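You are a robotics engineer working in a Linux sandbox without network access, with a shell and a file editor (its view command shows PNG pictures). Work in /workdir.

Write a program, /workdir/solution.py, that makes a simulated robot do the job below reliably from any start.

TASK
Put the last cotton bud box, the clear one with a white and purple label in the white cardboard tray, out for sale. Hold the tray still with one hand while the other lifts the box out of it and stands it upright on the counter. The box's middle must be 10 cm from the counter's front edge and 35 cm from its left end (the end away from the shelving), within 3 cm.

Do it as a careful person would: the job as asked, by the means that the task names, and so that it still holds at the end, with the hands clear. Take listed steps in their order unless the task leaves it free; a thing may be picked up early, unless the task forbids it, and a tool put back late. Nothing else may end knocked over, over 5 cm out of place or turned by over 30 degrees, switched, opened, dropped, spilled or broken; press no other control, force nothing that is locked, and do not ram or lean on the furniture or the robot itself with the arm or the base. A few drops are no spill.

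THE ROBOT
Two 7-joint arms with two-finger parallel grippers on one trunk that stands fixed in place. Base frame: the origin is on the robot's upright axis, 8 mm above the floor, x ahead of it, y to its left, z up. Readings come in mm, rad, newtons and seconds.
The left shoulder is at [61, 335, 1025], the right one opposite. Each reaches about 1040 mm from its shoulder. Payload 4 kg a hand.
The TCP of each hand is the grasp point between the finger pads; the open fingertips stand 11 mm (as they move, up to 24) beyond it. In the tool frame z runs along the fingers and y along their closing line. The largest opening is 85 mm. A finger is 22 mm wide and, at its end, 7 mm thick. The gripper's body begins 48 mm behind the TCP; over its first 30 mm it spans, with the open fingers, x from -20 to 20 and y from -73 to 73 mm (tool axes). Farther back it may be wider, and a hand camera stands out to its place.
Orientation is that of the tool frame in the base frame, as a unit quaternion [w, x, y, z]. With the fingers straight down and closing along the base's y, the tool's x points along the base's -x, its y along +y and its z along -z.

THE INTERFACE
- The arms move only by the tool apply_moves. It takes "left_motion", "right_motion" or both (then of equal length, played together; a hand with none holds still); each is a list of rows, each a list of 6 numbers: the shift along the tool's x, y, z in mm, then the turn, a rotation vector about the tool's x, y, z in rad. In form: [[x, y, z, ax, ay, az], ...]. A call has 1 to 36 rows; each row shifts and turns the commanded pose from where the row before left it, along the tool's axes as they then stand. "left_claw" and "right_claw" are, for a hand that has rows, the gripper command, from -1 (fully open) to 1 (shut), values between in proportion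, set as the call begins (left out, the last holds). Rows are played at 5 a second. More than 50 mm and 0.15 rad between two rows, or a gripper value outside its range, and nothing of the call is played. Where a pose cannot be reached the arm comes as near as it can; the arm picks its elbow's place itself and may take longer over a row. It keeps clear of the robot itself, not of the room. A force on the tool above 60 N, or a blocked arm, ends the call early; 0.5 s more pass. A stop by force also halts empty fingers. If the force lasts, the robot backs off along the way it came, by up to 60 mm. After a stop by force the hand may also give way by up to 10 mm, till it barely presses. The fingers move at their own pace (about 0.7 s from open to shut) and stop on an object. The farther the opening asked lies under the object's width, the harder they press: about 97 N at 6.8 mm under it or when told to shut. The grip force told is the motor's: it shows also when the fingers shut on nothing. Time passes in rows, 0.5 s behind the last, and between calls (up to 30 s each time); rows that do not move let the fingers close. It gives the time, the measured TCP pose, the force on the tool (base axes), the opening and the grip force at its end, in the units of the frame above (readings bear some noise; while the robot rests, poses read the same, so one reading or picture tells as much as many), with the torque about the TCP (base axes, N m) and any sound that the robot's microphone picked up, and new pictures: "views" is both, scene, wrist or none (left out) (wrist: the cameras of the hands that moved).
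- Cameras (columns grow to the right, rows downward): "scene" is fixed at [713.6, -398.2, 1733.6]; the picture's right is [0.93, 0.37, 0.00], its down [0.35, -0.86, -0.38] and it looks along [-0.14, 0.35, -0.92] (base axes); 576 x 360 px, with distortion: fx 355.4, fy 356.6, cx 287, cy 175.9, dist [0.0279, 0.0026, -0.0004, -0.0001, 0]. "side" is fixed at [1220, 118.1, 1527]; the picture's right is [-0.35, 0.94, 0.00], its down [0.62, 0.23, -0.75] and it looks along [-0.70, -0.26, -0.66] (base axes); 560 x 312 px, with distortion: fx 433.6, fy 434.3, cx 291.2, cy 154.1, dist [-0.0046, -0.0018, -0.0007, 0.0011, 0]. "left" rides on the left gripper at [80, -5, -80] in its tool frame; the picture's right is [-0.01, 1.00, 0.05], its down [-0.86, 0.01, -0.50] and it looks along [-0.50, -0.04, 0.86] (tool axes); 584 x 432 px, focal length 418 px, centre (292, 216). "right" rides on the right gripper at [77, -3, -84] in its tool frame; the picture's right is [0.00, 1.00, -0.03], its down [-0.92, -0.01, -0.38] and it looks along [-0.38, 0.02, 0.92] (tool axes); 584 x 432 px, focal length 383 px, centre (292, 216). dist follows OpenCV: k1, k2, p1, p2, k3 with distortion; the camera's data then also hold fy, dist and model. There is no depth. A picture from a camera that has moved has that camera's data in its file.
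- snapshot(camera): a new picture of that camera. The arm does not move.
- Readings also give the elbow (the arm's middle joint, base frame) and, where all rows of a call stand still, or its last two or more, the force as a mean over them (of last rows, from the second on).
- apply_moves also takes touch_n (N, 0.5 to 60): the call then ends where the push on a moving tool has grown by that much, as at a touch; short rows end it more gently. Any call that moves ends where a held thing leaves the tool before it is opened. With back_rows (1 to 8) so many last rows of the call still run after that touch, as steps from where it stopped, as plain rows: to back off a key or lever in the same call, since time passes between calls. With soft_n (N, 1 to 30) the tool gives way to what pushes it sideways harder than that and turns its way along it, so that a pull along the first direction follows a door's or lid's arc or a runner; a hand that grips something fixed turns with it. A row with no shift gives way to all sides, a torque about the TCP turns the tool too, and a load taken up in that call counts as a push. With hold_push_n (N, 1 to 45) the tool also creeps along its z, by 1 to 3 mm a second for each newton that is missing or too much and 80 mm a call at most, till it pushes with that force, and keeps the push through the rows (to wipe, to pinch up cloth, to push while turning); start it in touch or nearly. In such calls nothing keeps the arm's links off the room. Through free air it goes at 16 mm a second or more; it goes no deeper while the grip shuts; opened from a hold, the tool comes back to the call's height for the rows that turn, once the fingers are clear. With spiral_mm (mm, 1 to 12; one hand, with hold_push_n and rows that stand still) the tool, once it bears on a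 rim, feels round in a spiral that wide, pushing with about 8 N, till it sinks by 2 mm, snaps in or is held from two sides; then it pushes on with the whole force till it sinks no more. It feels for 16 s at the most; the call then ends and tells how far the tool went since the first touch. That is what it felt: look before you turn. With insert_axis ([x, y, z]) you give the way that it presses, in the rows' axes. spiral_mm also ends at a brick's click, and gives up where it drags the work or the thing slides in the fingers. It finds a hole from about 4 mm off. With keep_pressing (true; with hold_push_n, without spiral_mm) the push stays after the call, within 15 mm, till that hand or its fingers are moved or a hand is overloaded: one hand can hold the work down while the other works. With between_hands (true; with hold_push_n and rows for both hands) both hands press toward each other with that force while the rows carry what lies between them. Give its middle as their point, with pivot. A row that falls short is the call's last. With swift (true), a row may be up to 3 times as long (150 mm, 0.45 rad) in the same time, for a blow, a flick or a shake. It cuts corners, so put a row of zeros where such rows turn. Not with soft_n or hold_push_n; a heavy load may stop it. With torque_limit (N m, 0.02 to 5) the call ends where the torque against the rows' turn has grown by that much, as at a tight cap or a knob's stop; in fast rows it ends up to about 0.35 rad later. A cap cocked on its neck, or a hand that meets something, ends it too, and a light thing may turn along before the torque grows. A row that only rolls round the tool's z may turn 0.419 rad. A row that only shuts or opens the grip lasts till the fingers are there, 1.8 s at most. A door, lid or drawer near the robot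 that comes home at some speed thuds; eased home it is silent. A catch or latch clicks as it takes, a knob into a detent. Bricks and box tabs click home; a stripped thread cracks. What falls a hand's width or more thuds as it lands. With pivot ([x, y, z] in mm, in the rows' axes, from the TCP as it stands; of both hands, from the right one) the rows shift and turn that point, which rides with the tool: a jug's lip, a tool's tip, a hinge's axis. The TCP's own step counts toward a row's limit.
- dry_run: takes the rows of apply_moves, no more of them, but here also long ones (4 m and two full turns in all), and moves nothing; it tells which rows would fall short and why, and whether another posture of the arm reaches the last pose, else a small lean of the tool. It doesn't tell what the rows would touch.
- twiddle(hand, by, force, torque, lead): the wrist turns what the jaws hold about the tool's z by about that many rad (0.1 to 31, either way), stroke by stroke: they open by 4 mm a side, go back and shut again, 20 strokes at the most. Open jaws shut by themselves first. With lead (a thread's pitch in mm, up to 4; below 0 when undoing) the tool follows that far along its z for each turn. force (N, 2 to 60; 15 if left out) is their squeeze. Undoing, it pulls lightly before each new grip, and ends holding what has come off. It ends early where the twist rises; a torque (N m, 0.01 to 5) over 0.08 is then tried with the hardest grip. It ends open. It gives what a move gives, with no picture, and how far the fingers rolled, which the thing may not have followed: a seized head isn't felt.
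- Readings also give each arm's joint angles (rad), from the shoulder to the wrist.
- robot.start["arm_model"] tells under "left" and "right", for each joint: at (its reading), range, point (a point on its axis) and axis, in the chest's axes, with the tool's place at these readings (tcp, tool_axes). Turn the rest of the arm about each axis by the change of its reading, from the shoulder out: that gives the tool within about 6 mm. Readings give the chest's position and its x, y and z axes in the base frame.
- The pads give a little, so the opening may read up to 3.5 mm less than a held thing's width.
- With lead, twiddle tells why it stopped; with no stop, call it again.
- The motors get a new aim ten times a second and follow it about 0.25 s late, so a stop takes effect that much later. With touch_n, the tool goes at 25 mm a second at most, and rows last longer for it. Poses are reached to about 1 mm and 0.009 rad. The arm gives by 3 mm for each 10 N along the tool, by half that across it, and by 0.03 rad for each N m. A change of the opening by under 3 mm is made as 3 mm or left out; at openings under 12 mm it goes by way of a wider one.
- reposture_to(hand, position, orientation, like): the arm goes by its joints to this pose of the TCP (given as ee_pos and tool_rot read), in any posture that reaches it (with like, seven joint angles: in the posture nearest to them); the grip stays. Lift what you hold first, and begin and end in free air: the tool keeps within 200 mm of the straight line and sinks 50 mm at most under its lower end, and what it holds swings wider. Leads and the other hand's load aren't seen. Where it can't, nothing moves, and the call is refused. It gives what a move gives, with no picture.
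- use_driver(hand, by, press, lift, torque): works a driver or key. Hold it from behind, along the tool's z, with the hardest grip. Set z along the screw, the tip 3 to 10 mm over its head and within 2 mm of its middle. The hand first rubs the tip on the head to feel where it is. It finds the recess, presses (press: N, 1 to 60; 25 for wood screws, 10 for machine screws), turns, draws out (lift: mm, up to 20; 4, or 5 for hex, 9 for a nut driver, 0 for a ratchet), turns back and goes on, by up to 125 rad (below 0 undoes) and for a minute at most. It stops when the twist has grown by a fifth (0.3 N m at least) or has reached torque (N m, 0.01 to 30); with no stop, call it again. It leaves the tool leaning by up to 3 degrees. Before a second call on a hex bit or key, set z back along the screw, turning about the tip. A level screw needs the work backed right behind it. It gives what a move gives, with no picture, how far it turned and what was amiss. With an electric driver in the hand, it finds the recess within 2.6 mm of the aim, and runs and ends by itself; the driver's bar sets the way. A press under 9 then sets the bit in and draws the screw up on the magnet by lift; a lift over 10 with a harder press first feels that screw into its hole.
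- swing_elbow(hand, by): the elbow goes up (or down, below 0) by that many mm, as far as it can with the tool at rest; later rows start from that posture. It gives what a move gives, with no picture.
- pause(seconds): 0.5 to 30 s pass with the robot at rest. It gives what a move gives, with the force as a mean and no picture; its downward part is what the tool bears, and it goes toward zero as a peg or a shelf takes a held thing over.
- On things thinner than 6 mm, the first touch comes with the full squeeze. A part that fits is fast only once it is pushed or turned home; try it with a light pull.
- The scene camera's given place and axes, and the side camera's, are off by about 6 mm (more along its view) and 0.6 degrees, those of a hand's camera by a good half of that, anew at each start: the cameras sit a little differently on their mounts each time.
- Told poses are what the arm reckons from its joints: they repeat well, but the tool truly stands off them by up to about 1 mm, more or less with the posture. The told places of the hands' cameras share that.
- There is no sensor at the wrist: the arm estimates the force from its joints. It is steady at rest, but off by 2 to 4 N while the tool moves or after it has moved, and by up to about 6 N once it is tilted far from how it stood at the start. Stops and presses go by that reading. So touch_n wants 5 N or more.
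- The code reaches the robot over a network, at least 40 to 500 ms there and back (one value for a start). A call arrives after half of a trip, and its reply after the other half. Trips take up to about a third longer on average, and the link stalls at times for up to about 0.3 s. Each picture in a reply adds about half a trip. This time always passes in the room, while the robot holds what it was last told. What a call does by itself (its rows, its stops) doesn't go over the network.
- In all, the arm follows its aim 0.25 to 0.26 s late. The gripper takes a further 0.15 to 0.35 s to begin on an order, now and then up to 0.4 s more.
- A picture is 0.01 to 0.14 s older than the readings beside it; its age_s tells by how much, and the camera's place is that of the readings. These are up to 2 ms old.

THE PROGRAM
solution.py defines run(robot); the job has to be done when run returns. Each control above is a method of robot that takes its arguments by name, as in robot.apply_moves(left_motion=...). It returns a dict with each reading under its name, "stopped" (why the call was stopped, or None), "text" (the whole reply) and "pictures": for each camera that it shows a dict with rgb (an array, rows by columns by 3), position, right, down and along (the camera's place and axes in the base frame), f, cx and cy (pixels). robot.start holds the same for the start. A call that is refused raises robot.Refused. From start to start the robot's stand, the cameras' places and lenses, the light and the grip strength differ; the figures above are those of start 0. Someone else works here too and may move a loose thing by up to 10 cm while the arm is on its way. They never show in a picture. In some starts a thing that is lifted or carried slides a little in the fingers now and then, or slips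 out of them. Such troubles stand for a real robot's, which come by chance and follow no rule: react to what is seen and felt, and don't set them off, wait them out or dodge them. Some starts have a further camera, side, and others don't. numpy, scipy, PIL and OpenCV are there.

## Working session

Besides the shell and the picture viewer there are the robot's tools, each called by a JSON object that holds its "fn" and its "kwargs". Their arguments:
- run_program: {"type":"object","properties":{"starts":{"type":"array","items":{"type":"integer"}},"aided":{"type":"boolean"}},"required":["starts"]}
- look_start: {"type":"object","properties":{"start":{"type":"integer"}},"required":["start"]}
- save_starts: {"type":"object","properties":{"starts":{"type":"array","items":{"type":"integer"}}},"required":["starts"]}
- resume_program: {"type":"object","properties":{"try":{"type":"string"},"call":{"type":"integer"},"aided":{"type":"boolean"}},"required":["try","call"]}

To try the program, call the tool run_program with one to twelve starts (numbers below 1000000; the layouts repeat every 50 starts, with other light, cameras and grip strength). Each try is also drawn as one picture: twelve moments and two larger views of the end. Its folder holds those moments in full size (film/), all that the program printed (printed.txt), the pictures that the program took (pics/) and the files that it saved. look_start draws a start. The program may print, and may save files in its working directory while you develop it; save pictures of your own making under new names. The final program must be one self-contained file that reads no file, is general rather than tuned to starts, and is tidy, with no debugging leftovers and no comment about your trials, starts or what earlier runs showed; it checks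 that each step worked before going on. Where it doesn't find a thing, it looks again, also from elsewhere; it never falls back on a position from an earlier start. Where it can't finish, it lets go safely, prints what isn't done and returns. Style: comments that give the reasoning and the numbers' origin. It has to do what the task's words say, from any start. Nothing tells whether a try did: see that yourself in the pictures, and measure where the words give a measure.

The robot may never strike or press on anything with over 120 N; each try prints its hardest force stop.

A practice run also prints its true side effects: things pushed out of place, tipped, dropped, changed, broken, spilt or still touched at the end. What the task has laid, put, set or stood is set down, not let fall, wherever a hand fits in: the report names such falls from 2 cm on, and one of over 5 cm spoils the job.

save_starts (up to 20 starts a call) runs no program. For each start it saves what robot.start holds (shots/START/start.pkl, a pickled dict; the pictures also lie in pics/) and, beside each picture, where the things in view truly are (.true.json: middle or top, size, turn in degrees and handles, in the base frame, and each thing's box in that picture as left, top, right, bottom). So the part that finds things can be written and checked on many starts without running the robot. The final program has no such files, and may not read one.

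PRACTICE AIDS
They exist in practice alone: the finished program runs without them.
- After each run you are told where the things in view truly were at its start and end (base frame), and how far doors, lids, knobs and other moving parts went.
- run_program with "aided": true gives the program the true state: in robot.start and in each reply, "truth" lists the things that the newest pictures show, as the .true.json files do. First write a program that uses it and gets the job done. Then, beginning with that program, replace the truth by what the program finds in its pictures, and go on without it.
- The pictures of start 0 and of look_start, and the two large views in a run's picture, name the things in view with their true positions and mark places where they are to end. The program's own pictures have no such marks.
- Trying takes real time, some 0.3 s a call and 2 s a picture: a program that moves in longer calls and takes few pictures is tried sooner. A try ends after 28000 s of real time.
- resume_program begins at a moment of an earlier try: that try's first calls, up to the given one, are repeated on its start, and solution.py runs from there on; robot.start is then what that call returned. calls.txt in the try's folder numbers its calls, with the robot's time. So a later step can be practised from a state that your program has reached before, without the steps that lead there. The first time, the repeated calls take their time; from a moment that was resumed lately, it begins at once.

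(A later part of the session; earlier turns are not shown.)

View /workdir/dev/sheet.png

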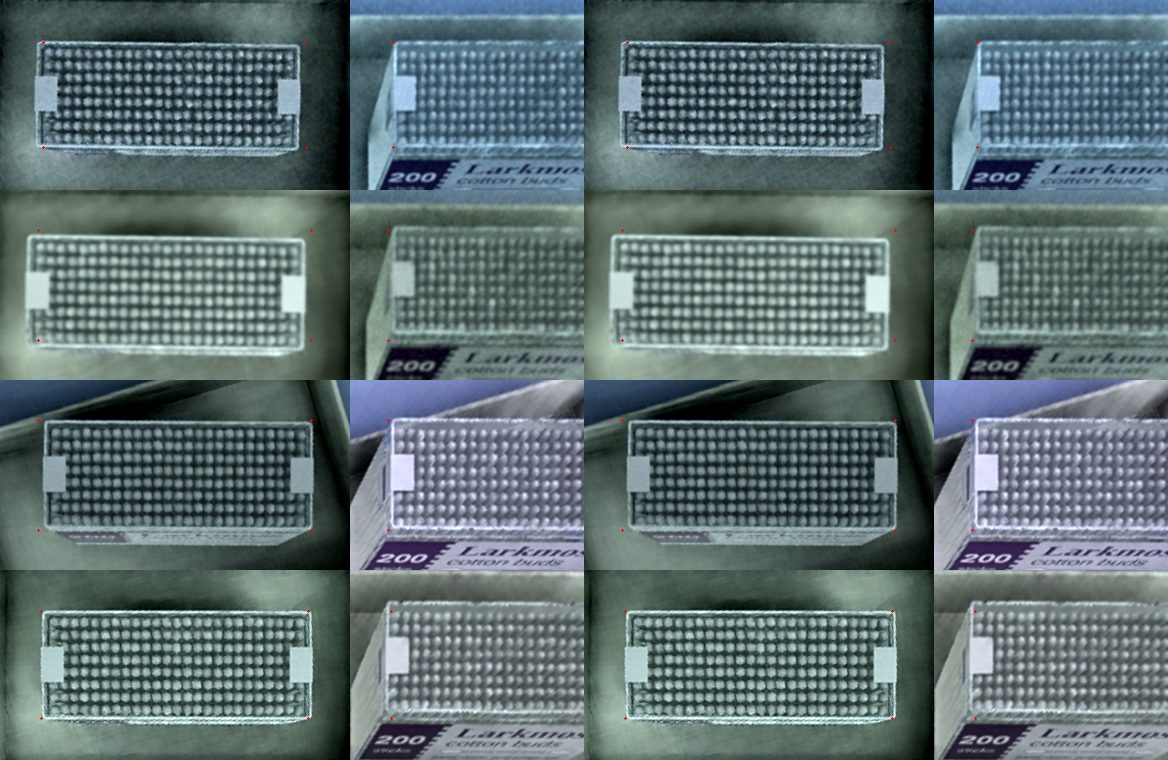

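```bash
cd /workdir; ls; ls dev; wc -l dev/p_*.py; cat dev/mk.sh; cat dev/p_geom.py
```

```text
dev
pics
runs
shots
solution.py
start0
data.py
ev1.py
ev2.py
lib.py
log.py
mk.sh
p_counter.py
p_geom.py
p_job.py
p_motion.py
p_plan.py
p_see.py
reach.py
rep.py
scenes0.png
scenes1.png
scenes2.png
sheet.png
sheet.py
summ.py
t_aided.py
t_log.py
  133 dev/p_counter.py
  204 dev/p_geom.py
  396 dev/p_job.py
   99 dev/p_motion.py
  171 dev/p_plan.py
  230 dev/p_see.py
 1233 total
cd /workdir; cat dev/p_geom.py dev/p_see.py $(ls dev/p_counter.py dev/p_fallen.py 2>/dev/null) $(ls dev/p_plan.py 2>/dev/null) dev/p_motion.py $(ls dev/p_job.py 2>/dev/null) > dev/lib.py
cat dev/lib.py $1 dev/t_log.py > solution.py
"""Hold the display tray with one hand while the other stands the cotton bud box on the counter.

Lengths are in mm and angles in rad, in the robot's base frame unless said otherwise.
"""
from collections import namedtuple
from itertools import product

import cv2
import numpy as np
from scipy.ndimage import distance_transform_edt, map_coordinates
from scipy.optimize import least_squares
from scipy.spatial.distance import cdist
from scipy.spatial.transform import Rotation

# The task's own measures.
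FROM_FRONT, FROM_LEFT_END = 100.0, 350.0

# Rough length, width and height of the two articles. They serve to recognise them; the
# sizes that the hands go by are measured in the pictures.
TRAY_SIZE = np.array([190.0, 128.0, 35.0])
BOX_SIZE = np.array([107.0, 43.0, 76.0])
CARD = 4.0  # thickness of the tray's floor and walls

# From the gripper's description.
FULL_OPENING = 85.0
PAD_HALF = 11.0   # half a finger's width
LINK_HALF = 20.0  # half the width of the links and the body behind the fingers

# Upper arm and forearm add up to 735 mm; the last 17 mm would need a straight elbow.
WRIST_REACH = 718.0

HANDS = ("left", "right")
OTHER = {"left": "right", "right": "left"}
SIDE = {"left": 1.0, "right": -1.0}
UP = np.array([0.0, 0.0, 1.0])
DEG = np.pi / 180


def _note(*a): pass


class Trouble(Exception):
    """A step did not work; the message says which."""


# ------------------------------------------------------------------------------ geometry

Pose = namedtuple("Pose", "pos rot")


def norm(v):
    return np.linalg.norm(v, axis=-1)


def wrap(angle, period=2 * np.pi):
    return (angle + period / 2) % period - period / 2


def level(heading):
    return np.array([np.cos(heading), np.sin(heading), 0.0])


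def heading_of(v):
    return np.arctan2(v[1], v[0])


def turn(rotvec):
    return Rotation.from_rotvec(rotvec).as_matrix()


def turn_between(a, b):
    """Rotation vector from orientation a to orientation b, in a's axes."""
    return Rotation.from_matrix(a.T @ b).as_rotvec()


def aim(heading, tilt):
    """Fingers down but tilted toward a heading, closing line level, camera on the upper side."""
    z = np.sin(tilt) * level(heading) - np.cos(tilt) * UP
    x = np.cos(tilt) * level(heading) + np.sin(tilt) * UP
    return np.column_stack([x, np.cross(z, x), z])


def shifted(pose, by):
    return Pose(pose.pos + by, pose.rot)


def between(a, b, part):
    return Pose(a.pos + part * (b.pos - a.pos), a.rot @ turn(part * turn_between(a.rot, b.rot)))


class Block(namedtuple("Block", "pos rot size")):
    """A cuboid: its middle, its axes (length, width, height) as columns, and its size."""

    @property
    def heading(self):
        return heading_of(self.rot[:, 0])

    @property
    def lean(self):
        return np.arccos(np.clip(self.rot[2, 2], -1, 1))

    @property
    def top(self):
        return self.pos[2] + np.abs(self.rot[2]) @ self.size / 2

    @property
    def foot(self):
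        return 2 * self.pos[2] - self.top

    def at(self, parts):
        """Points given in parts of the half sizes: (1, 1, 1) is a top corner."""
        return self.pos + (np.asarray(parts) * self.size / 2) @ self.rot.T

    def distance(self, points):
        over = np.abs((points - self.pos) @ self.rot) - self.size / 2
        return norm(np.maximum(over, 0)) + np.minimum(over.max(-1), 0)

    def gap(self, balls):
        return (self.distance(balls[:, :3]) - balls[:, 3]).min()

    def carried(self, old, new):
        """Where the block gets to when a hand that holds it goes from one pose to another."""
        change = new.rot @ old.rot.T
        return Block(new.pos + change @ (self.pos - old.pos), change @ self.rot, self.size)


def standing(x, y, foot, heading, size):
    return Block(np.array([x, y, foot + size[2] / 2]), turn(heading * UP), np.array(size, float))


def tip_reach(opening):
    """How far the fingertips stand beyond the TCP: they swing on 57.5 mm links, which gives
    the stated 11 mm when open and 24 mm when shut."""
    return np.sqrt(57.5 ** 2 - (opening / 2 - 5.5) ** 2) - 33.0


def hand_balls(pose, opening):
    """Balls (x, y, z, radius) that cover the fingers, their links, the camera and the wrist."""
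    half, tip = opening / 2, tip_reach(opening)
    finger = [(x, half + 4, tip - back, 7) for x in (-5, 5) for back in (6, 19, 32)]
    finger += [(0, half + 13, tip - 47, 18), (0, half / 2 + 42, tip - 68, 15),
               (0, half / 4 + 48, tip - 90, 17)]
    balls = finger + [(x, -y, z, r) for x, y, z, r in finger]
    balls += [(84, y, -94, 22) for y in (-34, 0, 34)] + [(55, 0, -115, 22), (0, 0, -82, 36)]
    balls += [(0, 0, z, 46) for z in (-125, -170, -215, -260)] + [(0, 0, -310, 64)]
    balls = np.array(balls, float)
    balls[:, :3] = pose.pos + balls[:, :3] @ pose.rot.T
    return balls


def block_balls(block):
    """Small balls on a block's corners, edges and faces."""
    points = block.at(list(product((-0.9, -0.45, 0, 0.45, 0.9), (-0.75, 0.75), (-0.85, 0, 0.85))))
    return np.column_stack([points, np.full(len(points), 8.0)])


def gap(a, b):
    return (cdist(a[:, :3], b[:, :3]) - a[:, 3:] - b[:, 3]).min()


class Arm:
    """An arm as shoulder, elbow and wrist: enough to judge reach and clearance."""

    def __init__(self, hand, start):
        model = start["arm_model"][hand]
        shoulder, elbow, wrist = np.array(model["point"])[[1, 3, 5]]
        self.side = SIDE[hand]
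        self.shoulder = np.array(start["chest position"]) + shoulder @ np.array(start["chest axes"])
        self.upper, self.fore = norm(elbow - shoulder), norm(wrist - elbow)
        self.hand_length = norm(np.array(model["tcp"]) - wrist)

    def wrist(self, pose):
        return pose.pos - self.hand_length * pose.rot[:, 2]

    def bearing(self, point):
        return heading_of(point - self.shoulder)

    def stretch(self, pose):
        return norm(self.wrist(pose) - self.shoulder)

    def reaches(self, *poses, spare=0):
        """The wrist is in reach and not bent back by more than its joint's 117 degrees allow."""
        return all(400 < self.stretch(p) < WRIST_REACH + spare
                   and (self.wrist(p) - self.shoulder) @ p.rot[:, 2] > -0.42 * self.stretch(p)
                   for p in poses)

    def elbow(self, pose, swing):
        """The elbow's place when it is swung outward by an angle from its highest."""
        line = self.wrist(pose) - self.shoulder
        length = norm(line)
        line = line / length
        along = (length ** 2 + self.upper ** 2 - self.fore ** 2) / (2 * length)
        high = UP - line[2] * line
        out = self.side * np.array([-line[1], line[0], 0.0])
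        off = (np.cos(swing) * high + np.sin(swing) * out) / norm(high)
        return self.shoulder + along * line + np.sqrt(max(self.upper ** 2 - along ** 2, 0)) * off

    def balls(self, pose, opening, elbow=None):
        """The hand's balls and the arm's, whose links are about 100 mm thick."""
        elbow = self.elbow(pose, 30 * DEG) if elbow is None else elbow
        links = np.vstack([np.linspace(self.wrist(pose), elbow, 8)[1:],
                           np.linspace(elbow, self.shoulder, 8)[1:4]])
        return np.vstack([hand_balls(pose, opening), np.column_stack([links, np.full(10, 54.0)])])
```

```bash
cd /workdir; cat dev/p_see.py
```

```text
# -------------------------------------------------------------------------------- seeing

def blurred(image, sigma):
    return cv2.GaussianBlur(image, (0, 0), max(sigma, 0.5))


class View:
    """A picture with its camera. What the robot's own parts hide reads as NaN."""

    def __init__(self, picture, hiding=(), offset=0.0):
        self.pos = np.array(picture["position"], float) + offset
        self.axes = np.array([picture[name] for name in ("right", "down", "along")], float)
        self.focal = picture["f"], picture.get("fy", picture["f"])
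        self.centre = picture["cx"], picture["cy"]
        self.radial = [float(k) for k in picture.get("dist", (0, 0))[:2]]
        # In logarithms, exposure and colour cast are constants that drop out of differences.
        red, green, blue = np.log(np.asarray(picture["rgb"], np.float32) + 8).transpose(2, 0, 1)
        grey, pale = (red + green + blue) / 3, (red + green) / 2 - blue
        self.layers = {"grey": grey, "light": np.exp(grey) / 600, "red": red - green,
                       "pale": 2 * pale,      # white card against the blue counter
                       "white": grey + pale}  # the same, and lit card against shaded card
        self.hidden = np.zeros(grey.shape, np.float32)
        for ball in hiding:
            self._hide(ball)
        self._maps = {}

    def _hide(self, ball):
        ray = ball[:3] - self.pos
        if ray @ self.axes[2] < 1.3 * ball[3]:
            return
        a = np.cross(ray, self.axes[1])
        b = np.cross(ray, a)
        angles = np.linspace(0, 2 * np.pi, 16)[:, None]
        rim = ball[:3] + (ball[3] + 2) * (np.cos(angles) * a / norm(a) + np.sin(angles) * b / norm(b))
        outline = np.clip(np.stack(self.project(rim), -1), -5000, 5000).astype(np.int32)
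        cv2.fillConvexPoly(self.hidden, outline, np.nan)

    def project(self, points):
        x, y, z = np.moveaxis((points - self.pos) @ self.axes.T, -1, 0).astype(np.float32)
        z = np.maximum(z, 0.1)
        x, y = x / z, y / z
        r2 = np.minimum(x * x + y * y, 1.5)
        bend = 1 + r2 * (self.radial[0] + r2 * self.radial[1])
        return self.centre[0] + self.focal[0] * bend * x, self.centre[1] + self.focal[1] * bend * y

    def map(self, layer, blur, near):
        """A layer, blurred over so many mm at the distance of the point `near`."""
        per_mm = 1.1 ** round(np.log(self.focal[0] / norm(near - self.pos)) / np.log(1.1))
        key = layer, blur, per_mm
        if key not in self._maps:
            if layer == "dots":
                # The buds' heads, 5 mm apart, vary in every direction; plain edges do not.
                fine = blurred(self.layers["grey"], 0.7 * per_mm)
                strength = cv2.cornerMinEigenVal(fine, 2 * max(int(2.5 * per_mm), 1) + 1)
                image = 0.15 * np.log(np.sqrt(np.abs(strength)) * per_mm + 0.01)
            else:
                image = self.layers[layer]
            self._maps[key] = blurred(image, blur * per_mm) + self.hidden
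        return self._maps[key]

    def read(self, layer, blur, points):
        """A layer's values where a (rows, columns, 3) array of points shows."""
        u, v = self.project(points)
        image = self.map(layer, blur, points[len(points) // 2].mean(0))
        return cv2.remap(image, u.astype(np.float32), v.astype(np.float32), cv2.INTER_LINEAR,
                         borderValue=np.nan)


# A thing is recognised by cues: places on it (in parts of its half sizes) where a layer
# falls along a direction, on a face with a given normal. `spread` is how far to both sides
# of the place the layer is read: wide cues draw a rough guess in, narrow ones pin it down.
Cue = namedtuple("Cue", "layer spread parts across normal")


def cue_line(layer, spread, start, end, across, count, normal=UP):
    parts = np.linspace(start, end, 2 * count + 1)[1::2]
    return Cue(layer, spread, parts, np.tile(across, (count, 1)), np.tile(normal, (count, 1)))


def joined(cues):
    return Cue(*cues[0][:2], *(np.vstack(field) for field in list(zip(*cues))[2:]))


def cue_frame(layer, spread, x, y, counts, outward=1, middle=0.0):
    """A rectangle on the top face, with half sizes x and y, at which a layer falls outward."""
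    sides = []
    for s in (-1, 1):
        sides.append(cue_line(layer, spread, (middle - x, s * y, 1), (middle + x, s * y, 1),
                              (0, s * outward, 0), counts[0]))
        sides.append(cue_line(layer, spread, (middle + s * x, -y, 1), (middle + s * x, y, 1),
                              (s * outward, 0, 0), counts[1]))
    return joined(sides)


def tray_cues(spread):
    """Pale against the counter; closer up, a bright rim 3.5 mm wide and the walls' feet."""
    if spread > 4:
        return [cue_frame("pale", spread, 1, 1, (8, 6))]
    x, y = 1 - 3.5 / (TRAY_SIZE[:2] / 2)
    feet = [cue_line("pale", spread, (-1, s, -1), (1, s, -1), (0, 0.7 * s, -0.7), 14, (0, s, 0))
            for s in (-1, 1)]
    return [joined([cue_frame("white", spread, 1, 1, (24, 18)),
                    cue_frame("white", spread, x, y, (16, 12), -1)]), joined(feet)]


def lid_cues(spread):
    """A field of dots; closer up, a bright seal on each end, and the lid's bright outline."""
    cues = [cue_frame("dots", max(spread, 4.0), 0.97, 0.95, (10, 4))]
    if spread < 4:
        cues.append(joined([cue_frame("grey", spread, 0.082, 0.335, (4, 6), middle=0.918 * s)
                            for s in (-1, 1)]))
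    if spread < 1.5:
        x, y = 1 - 1.8 / (BOX_SIZE[:2] / 2)
        cues.append(joined([cue_frame("grey", spread, 1, 1, (18, 8)),
                            cue_frame("grey", spread, x, y, (18, 8), -1)]))
    return cues


def agreement(views, cues, pos, rot, size):
    """For each of many placings of a thing, how well its cues show: up to 1, about 0 by chance."""
    total, seen = np.zeros(len(pos)), np.zeros(len(pos))
    to_base = rot.transpose(0, 2, 1)
    for cue in cues:
        places = pos[:, None] + (cue.parts * size[:, None] / 2) @ to_base
        across = cue.spread * cue.across @ to_base
        normal = cue.normal @ to_base
        for view in views:
            ray = view.pos - places
            # A face seen at less than about 20 degrees counts for less.
            weight = np.clip(3 * (ray * normal).sum(-1) / norm(ray), 0, 1)
            high, low = (view.read(cue.layer, 0.55 * cue.spread, places + s * across) for s in (-1, 1))
            # A step of a fifth is a full vote, so one strong edge can't outvote the rest.
            vote = np.tanh((high - low) / 0.2)
            weight[np.isnan(vote)] = 0
            total += (weight * np.nan_to_num(vote)).sum(1)
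            seen += weight.sum(1)
    # The added count keeps a placing that is nearly out of sight from winning on a few cues.
    return total / (seen + 0.25 * len(views) * sum(len(cue.parts) for cue in cues))


def varied(block, changes):
    """Placings from rows of nine changes in the block's own axes: shift, turn and growth.

    The middle of the top face stays put under turn and growth, since the cues lie there."""
    rot = block.rot @ turn(changes[:, 3:6])
    size = block.size + changes[:, 6:]
    pos = block.at(UP) + changes[:, :3] @ block.rot.T - rot[:, :, 2] * size[:, 2:] / 2
    return pos, rot, size


def settle(views, cues, block, shift, turning=(0, 0, 0), growth=(0, 0, 0), rounds=8, count=120):
    """The best placing near a block, by the cross-entropy method, and its agreement."""
    random = np.random.default_rng(0)
    scale = np.array([*shift, *turning, *growth], float)
    mean, shape = np.zeros(9), np.eye(9)
    best = mean
    for _ in range(rounds):
        tries = np.vstack([best, mean, random.multivariate_normal(mean, shape, count)])
        scores = agreement(views, cues, *varied(block, tries * scale))
        # A slight pull to the guess decides what the pictures leave open.
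        order = np.argsort(0.001 * (tries[:, scale > 0] ** 2).sum(1) - scores)
        best, score, elite = tries[order[0]], scores[order[0]], tries[order[:count // 8]]
        shape = 0.25 * shape + 0.75 * (elite - mean).T @ (elite - mean) / len(elite)
        mean = elite.mean(0)
    return Block(*(field[0] for field in varied(block, best[None] * scale))), score


def scan(views, cues, size, places, headings, keep):
    """The few best distinct placings of an upright thing among all places and headings."""
    sizes = np.tile(size, (len(places), 1))
    scores = np.array([agreement(views, cues, places, turn(h * UP)[None], sizes) for h in headings])
    found = []
    for _ in range(keep):
        h, p = np.unravel_index(scores.argmax(), scores.shape)
        found.append(Block(places[p], turn(headings[h] * UP), size))
        alike = np.abs(wrap(headings - headings[h], np.pi)) < 0.5
        scores[np.ix_(alike, norm(places - places[p]) < size[1] / 3)] = -1
    return found


def square(middle, reach, step):
    steps = np.arange(-reach, reach + 1, step)
    return middle + np.array([(x, y, 0.0) for x in steps for y in steps])


def follow(views, cues, block, loose=0.0):
    """An upright thing within some mm of a guess whose height may be off by `loose`."""
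    block, _ = settle(views, cues(5), block, (4, 4, loose), (0, 0, 0.06), rounds=4)
    block, rough = settle(views, cues(2.5), block, (4, 4, loose), (0, 0, 0.04))
    block, fine = settle(views, cues(1.2), block, (1, 1, loose / 3), (0, 0, 0.012), rounds=6)
    return block, (rough + fine) / 2


def find(views, cues, guess, reach, loose=0.0):
    """An upright thing at any heading within `reach` of a guess, and its agreement."""
    step = guess.size[0] / 16
    found = scan(views, cues(step), guess.size, square(guess.pos, reach, step),
                 np.arange(0, 180, 10) * DEG, 3)
    return max((follow(views, cues, block, loose) for block in found), key=lambda fit: fit[1])


def measure(views, cues, block):
    """Height and size of an upright thing as well, from views that see it from several sides."""
    block, _ = settle(views, cues(2.5), block, (3, 3, 6), (0, 0, 0.02), 0.02 * block.size, 14, 200)
    return settle(views, cues(1.2), block, (1, 1, 2), (0, 0, 0.01), 0.015 * block.size, 14, 200)


def camera_offset(pictures, pose, opening):
    """How far a hand's camera truly sits from its told place, in the tool's axes.

    The open fingers serve as a gauge. They show alike in all of that camera's pictures, so
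    the brightest value of each pixel gives them dark on a light ground. `pose` is that of
    the last picture."""
    view = View({**pictures[-1], "rgb": np.max([p["rgb"] for p in pictures], axis=0)})
    pads = Block(pose.pos + (tip_reach(opening) - 15) * pose.rot[:, 2], pose.rot,
                 np.array([2 * PAD_HALF, opening, 30.0]))
    seen = pads
    for spread, loose in ((2.5, 3.0), (1.0, 1.5), (0.5, 0.7)):
        edges = []
        for s in (-1, 1):
            edges += [cue_line("light", spread, (-1, s, -1), (-1, s, 0.8), (0, s, 0), 12, -UP),
                      cue_line("light", spread, (-0.8, s, 1), (0.8, s, 1), (0, s, 0), 12, -UP),
                      cue_line("light", spread, (1, 1.03 * s, 1), (1, 1.13 * s, 1), -UP, 8, -UP)]
        seen, score = settle([view], [joined(edges)], seen, (loose,) * 3)
    offset = (pads.pos - seen.pos) @ pose.rot
    _note("offset", offset, 100 * score)
    # The told place is good to some mm; much more than that would be a false match.
    return offset if score > 0.15 and norm(offset) < 15 else np.zeros(3)
```

```bash
cd /workdir; cat dev/p_counter.py; cat dev/p_plan.py
```

```text
# --------------------------------------------------------------------------- the counter

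class Counter(namedtuple("Counter", "origin heading")):
    """The counter's top: a point on its front edge and the heading that leads in from there."""

    @property
    def inward(self):
        return level(self.heading)

    @property
    def leftward(self):
        return level(self.heading + np.pi / 2)

    @property
    def height(self):
        return self.origin[2]

    def at(self, depth, left):
        return self.origin + depth * self.inward + left * self.leftward

    def grid(self, depths, lefts):
        return self.at(np.asarray(depths)[:, None, None], np.asarray(lefts)[None, :, None])

    def place_of(self, points):
        return (points - self.origin) @ self.inward, (points - self.origin) @ self.leftward


def trim_points(view, height):
    """Where the red trim of the front edge borders on the top, laid on a plane at a height.

    Drawers and doors are red too, so only red with no more red behind it counts."""
    grid = Counter(height * UP, 0.0).grid(np.arange(300, 1150, 2.0), np.arange(-700, 800, 10.0))
    redness = view.read("red", 1.0, grid) - np.median(view.layers["red"])
    red = redness > 0.3
    passed = np.cumsum(red, axis=0)
    last = red[:-60] & (passed[60:] == passed[:-60]) & ~np.isnan(redness[4:-56])
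    return grid[:-60][last]


def find_front_edge(views, heights):
    """The level line, at one of these heights, on which most trim of all views falls; or None."""
    middle = np.mean(heights)
    traces = [(view.pos, trim_points(view, middle)) for view in views]
    best = np.zeros((0, 3))
    for height in heights:
        points = np.vstack([eye + (trace - eye) * (eye[2] - height) / (eye[2] - middle)
                            for eye, trace in traces])
        for heading in np.arange(-25, 25, 0.5) * DEG if len(points) else ():
            depth = points @ level(heading)
            ordered = np.sort(depth)
            # A band 10 mm wide allows for the cameras' errors.
            counts = np.searchsorted(ordered, ordered + 10) - np.arange(len(depth))
            if counts.max() > len(best):
                near = ordered[counts.argmax()]
                best = points[(depth >= near) & (depth < near + 10)]
    if len(best) < 25:
        return None
    slope, x = np.polyfit(best[:, 1], best[:, 0], 1)
    return Counter(np.array([x, 0.0, best[0, 2]]), -np.arctan(slope))


def find_left_end(view, counter):
    """The counter with its origin at the front left corner, or None if that is not in view.

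    There the trim ends, and along a line inward the blue top gives way to the floor."""
    lefts = counter.place_of(view.pos)[1] + np.arange(-300, 400, 2.0)
    top = counter.grid(np.arange(15, 200, 5.0), lefts)
    trim = view.read("red", 1.0, counter.grid(np.arange(-14, 10, 2.0), lefts)).max(0)
    trim -= np.median(view.layers["red"])
    if not (trim > 0.3).any():
        return None
    last_red = lefts[trim > 0.3].max()
    bare = lefts[(trim < 0.3) & (lefts > last_red)]
    if len(bare) < 10:
        return None
    inner, outer = (view.read("pale", 2.0, top + s * 4 * counter.leftward) for s in (-1, 1))
    votes = np.tanh((outer - inner) / 0.15)
    step = np.nansum(votes, 0) / (np.isfinite(votes).sum(0) + 5)
    step[(lefts < last_red - 15) | (lefts > bare[0] + 15)] = 0
    _note("end", last_red, bare[0], lefts[step.argmax()], 100 * step.max())
    if step.max() < 0.25:
        return None
    return Counter(counter.at(0, lefts[step.argmax()]), counter.heading)


def spot_tray(views, counter):
    """A rough place of the tray on the front part of the counter, or None."""
    places = counter.grid(np.arange(50, 300, 12.0), np.arange(-650, 500, 12.0)).reshape(-1, 3)
    places = places + TRAY_SIZE[2] / 2 * UP
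    fits = [follow([view], tray_cues, tray, 12) for view in views
            for tray in scan([view], tray_cues(12), TRAY_SIZE, places, np.arange(0, 180, 12) * DEG, 3)]
    tray, score = max(fits, key=lambda fit: fit[1])
    _note("spot", tray.pos, np.array([100 * f[1] for f in fits]))
    return tray.pos if score > 0.35 else None


class Clutter:
    """A map of where other things stand on the counter: wherever its own colour doesn't show."""

    CELL = 5.0

    def __init__(self, counter):
        self.counter = counter
        self.cells = counter.grid(np.arange(0, 420, self.CELL), -np.arange(0, 1000, self.CELL))
        self.taken = np.zeros(self.cells.shape[:2], bool)
        self.distances = np.full(self.taken.shape, 1000.0)

    def update(self, views, known):
        """Take in new views, leaving out what the known blocks cover or hide."""
        seen, bare = np.zeros_like(self.taken), np.zeros_like(self.taken)
        for view in views:
            colour = np.stack([view.read(name, 3.0, self.cells) for name in ("pale", "red", "grey")], -1)
            ray = (view.pos - self.cells) / (view.pos[2] - self.counter.height)
            for block, height in product(known, range(0, 110, 15)):
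                colour[block.distance(self.cells + height * ray) < 18] = np.nan
            visible = np.isfinite(colour).all(-1)
            front = colour[4:45][visible[4:45]]
            if len(front) > 300:
                seen |= visible
                # Shadows darken the top but hardly tint it.
                bare |= (np.abs(colour - np.median(front, axis=0)) < (0.17, 0.12, 0.45)).all(-1)
        self.taken[seen] = ~bare[seen]
        self.taken[:4], self.taken[:, :4] = False, False
        solid = cv2.morphologyEx(self.taken.astype(np.uint8), cv2.MORPH_OPEN, np.ones((3, 3)))
        solid[-1] = 1
        self.distances = self.CELL * distance_transform_edt(solid == 0)

    def distance(self, points):
        depth, left = self.counter.place_of(points)
        return map_coordinates(self.distances, [depth / self.CELL, -left / self.CELL],
                               order=1, mode="nearest")


# ------------------------------------------------------------------------------ planning

STRADDLE = 28.0   # opening that passes the tray's wall with 12 mm to spare on each side
OVER_RIM = 11.0   # the box is carried no higher than needed, so a slip is a short fall
OVER_TOP = 15.0   # its foot over the bare counter
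HOVER = 50.0      # a hand that much above its grasp is clear of the box

Grasp = namedtuple("Grasp", "cost pose skew")
Plan = namedtuple("Plan", "cost lifter grasp hold")


def facing_out(arm, pose):
    """The camera's side points away from the shoulder, so the wrist's roll has room both ways."""
    return abs(wrap(heading_of(pose.rot[:, 0]) - arm.bearing(pose.pos))) < 115 * DEG


def walls_of(tray):
    walls = []
    for axis, side in product((0, 1), (-1, 1)):
        size = tray.size.copy()
        size[axis] = CARD
        walls.append(Block(tray.pos + side * tray.rot[:, axis] * (tray.size[axis] - CARD) / 2,
                           tray.rot, size))
    return walls


def box_grasps(arm, box):
    """Reachable grasps across the box's narrow side, over its middle, the best first.

    The tray stands at the end of both arms' reach, so the hand tilts along the box. If that
    is not enough it is skewed against the box, which then has to be turned to it."""
    grasps = []
    for flip, skew, tilt in product((0, 180), (0, -3, 3, -7, 7, -12, 12, -18, 18, -25, 25),
                                    (15, 22, 30, 37, 45, 52)):
        # The links close in 23 mm behind the TCP; they must stay above the lid.
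        depth = 23 * np.cos(tilt * DEG) - LINK_HALF * np.sin(tilt * DEG)
        pose = Pose(box.at(UP) - depth * box.rot[:, 2], box.rot @ aim((flip + skew) * DEG, tilt * DEG))
        if pose.rot[2, 2] < -0.4 and facing_out(arm, pose) and arm.reaches(pose, shifted(pose, 40 * UP)):
            grasps.append(Grasp(3 * abs(skew) + 0.5 * abs(tilt - 22), pose, skew * DEG))
    return sorted(grasps, key=lambda grasp: grasp.cost)


def tray_holds(arm, tray, box):
    """Reachable pinches on a wall of the tray that keep clear of the box, as (cost, pose)."""
    holds = []
    for wall, way, tilt, extra in product(walls_of(tray), (-1, 1), np.array([25, 35, 45, 55]) * DEG,
                                          (0, 25, 50)):
        axis = wall.size.argmax()
        along = way * wall.rot[:, axis]
        # The pads' lowest corner goes 20 mm down the wall, and the hand far enough along it
        # for its links to pass 6 mm over the wall behind.
        rise = tip_reach(0) * np.cos(tilt) + PAD_HALF * np.sin(tilt) - 20
        ahead = (6 - rise + LINK_HALF / np.sin(tilt)) * np.tan(tilt) + CARD + extra
        pose = Pose(wall.at(UP) + rise * UP + (ahead - wall.size[axis] / 2) * along,
                    aim(heading_of(along), tilt))
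        if facing_out(arm, pose) and arm.reaches(pose, shifted(pose, HOVER * UP)):
            room = min(box.gap(hand_balls(shifted(pose, z * UP), STRADDLE)) for z in (0, 20, 40))
            if room > 3:
                holds.append((2 * max(0, 12 - room) + 0.05 * extra + 5 * abs(tilt - 45 * DEG), pose))
    return holds


def detour(arm, start, end, price, free_heading=False):
    """The cheapest way between two poses, as (cost, poses), or None.

    It is found by dynamic programming over stations along the straight line. At each the
    hand may stand off the line, in 20 mm steps, and be turned about the vertical, in 10
    degree steps. `price(pose, is_last)` is infinite where the hand may not be."""
    aside = np.cross(end.pos - start.pos, UP)
    aside = aside / norm(aside) if norm(aside) > 1 else level(0)
    parts = [0, 0, *np.linspace(0, 1, 2 + int(norm(end.pos - start.pos) / 45))[1:], 1]
    ways = {(0, 0): (0.0, [])}
    for station, part in enumerate(parts, 1):
        last = station == len(parts)
        middle = between(start, end, part)
        arrivals = {}
        for ((off, twist), (cost, poses)), i, j in product(ways.items(), range(-2, 3), range(-2, 3)):
            node, total = (off + i, twist + j), cost + 0.15 * i * i + 0.1 * j * j
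            allowed = abs(node[0]) <= 7 and abs(node[1]) <= 12
            if last:
                allowed = node[0] == 0 and (free_heading or node[1] == 0)
            if allowed and total < arrivals.get(node, (np.inf,))[0]:
                arrivals[node] = total, poses
        ways = {}
        for (off, twist), (cost, poses) in arrivals.items():
            pose = Pose(middle.pos + 20 * off * aside, turn(10 * DEG * twist * UP) @ middle.rot)
            if arm.reaches(pose, spare=6) and facing_out(arm, pose):
                cost += price(pose, last) + 0.05 * abs(off)
                if np.isfinite(cost):
                    ways[off, twist] = cost, poses + [pose]
    return min(ways.values(), key=lambda way: way[0], default=None)


def crowding(room, least, enough):
    """A cost that rises as the room falls from `enough`, and is infinite below `least`."""
    return np.inf if room < least else max(0, enough - room) ** 2 / 100


def levelled(pose, box, point, foot):
    """The pose that holds the box upright, with its middle over a point and its foot at a height."""
    upright = standing(*point[:2], foot, box.heading, box.size)
    change = upright.rot @ box.rot.T
    return Pose(upright.pos + change @ (pose.pos - box.pos), change @ pose.rot)


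def near_tray(box, tray):
    """Seen from above, the box is over the tray or within 12 mm of it."""
    balls = block_balls(box)
    balls[:, 2] = tray.pos[2]
    return tray.gap(balls) < 12


def carry_route(arm, grasp, box, goal, tray, clutter, other_arm):
    """The way of the hand from a grasp on the box to over the goal, as (cost, poses), or None."""
    high, low = tray.top + OVER_RIM, goal[2] + OVER_TOP

    def lowered(pose):
        return shifted(pose, (low - high) * UP)

    def price(pose, last):
        over_tray = near_tray(box.carried(grasp, pose), tray)
        if last:
            pose = shifted(pose, (goal[2] - high - 4) * UP)
        elif not over_tray:
            pose = lowered(pose)
        load = block_balls(box.carried(grasp, pose))
        room = gap(np.vstack([arm.balls(pose, box.size[1]), load]), other_arm)
        # The box stays over the counter all the way, and off the other things on it.
        return (crowding(room, 6, 40) + (np.inf if last and over_tray else 0)
                + crowding(clutter.counter.place_of(load[:, :3])[0].min(), -np.inf, 35)
                + 6 * crowding(clutter.distance(load[:, :3]).min(), -np.inf, 28))

    found = detour(arm, levelled(grasp, box, box.pos, high), levelled(grasp, box, goal, high),
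                   price, free_heading=True)
    if not found:
        return None
    poses = [levelled(grasp, box, box.pos, high), *found[1]]
    over = [i for i, pose in enumerate(poses) if near_tray(box.carried(grasp, pose), tray)]
    clear = over[-1] + 2 if over else 0
    return found[0], poses[:clear] + [lowered(pose) for pose in poses[min(clear, len(poses) - 1):]]


def choose_plan(arms, tray, box, goal, clutter):
    """Which hand lifts and how both grip, or None.

    The holding hand should be able to stay until the box stands. Failing that it holds while
    the box comes out; a box that is out already may be moved without it."""
    in_tray = near_tray(box, tray)
    pairs, best = [], Plan(np.inf, None, None, None)
    for lifter in HANDS:
        arm, other = arms[lifter], arms[OTHER[lifter]]
        grasps = box_grasps(arm, box)[:12]
        if grasps and not in_tray and grasps[0].cost + 100 < best.cost:
            best = Plan(grasps[0].cost + 100, lifter, grasps[0], None)
        for cost, hold in tray_holds(other, tray, box):
            holding = other.balls(hold, STRADDLE, other.elbow(hold, 80 * DEG))
            for grasp in grasps:
                room = min(gap(arm.balls(shifted(grasp.pose, z * UP), FULL_OPENING), holding)
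                           for z in (-15, 0, HOVER))
                total = grasp.cost + cost + 2 * crowding(room, 4, 35)
                pairs.append((Plan(total, lifter, grasp, hold), holding))
    for plan, holding in sorted(pairs, key=lambda pair: pair[0].cost)[:24]:
        if plan.cost + 5 >= best.cost:
            break
        route = carry_route(arms[plan.lifter], plan.grasp.pose, box, goal, tray, clutter, holding)
        cost = plan.cost + (min(route[0], 200) if route else 200)
        if cost < best.cost:
            best = plan._replace(cost=cost)
    return best if best.lifter else None
```

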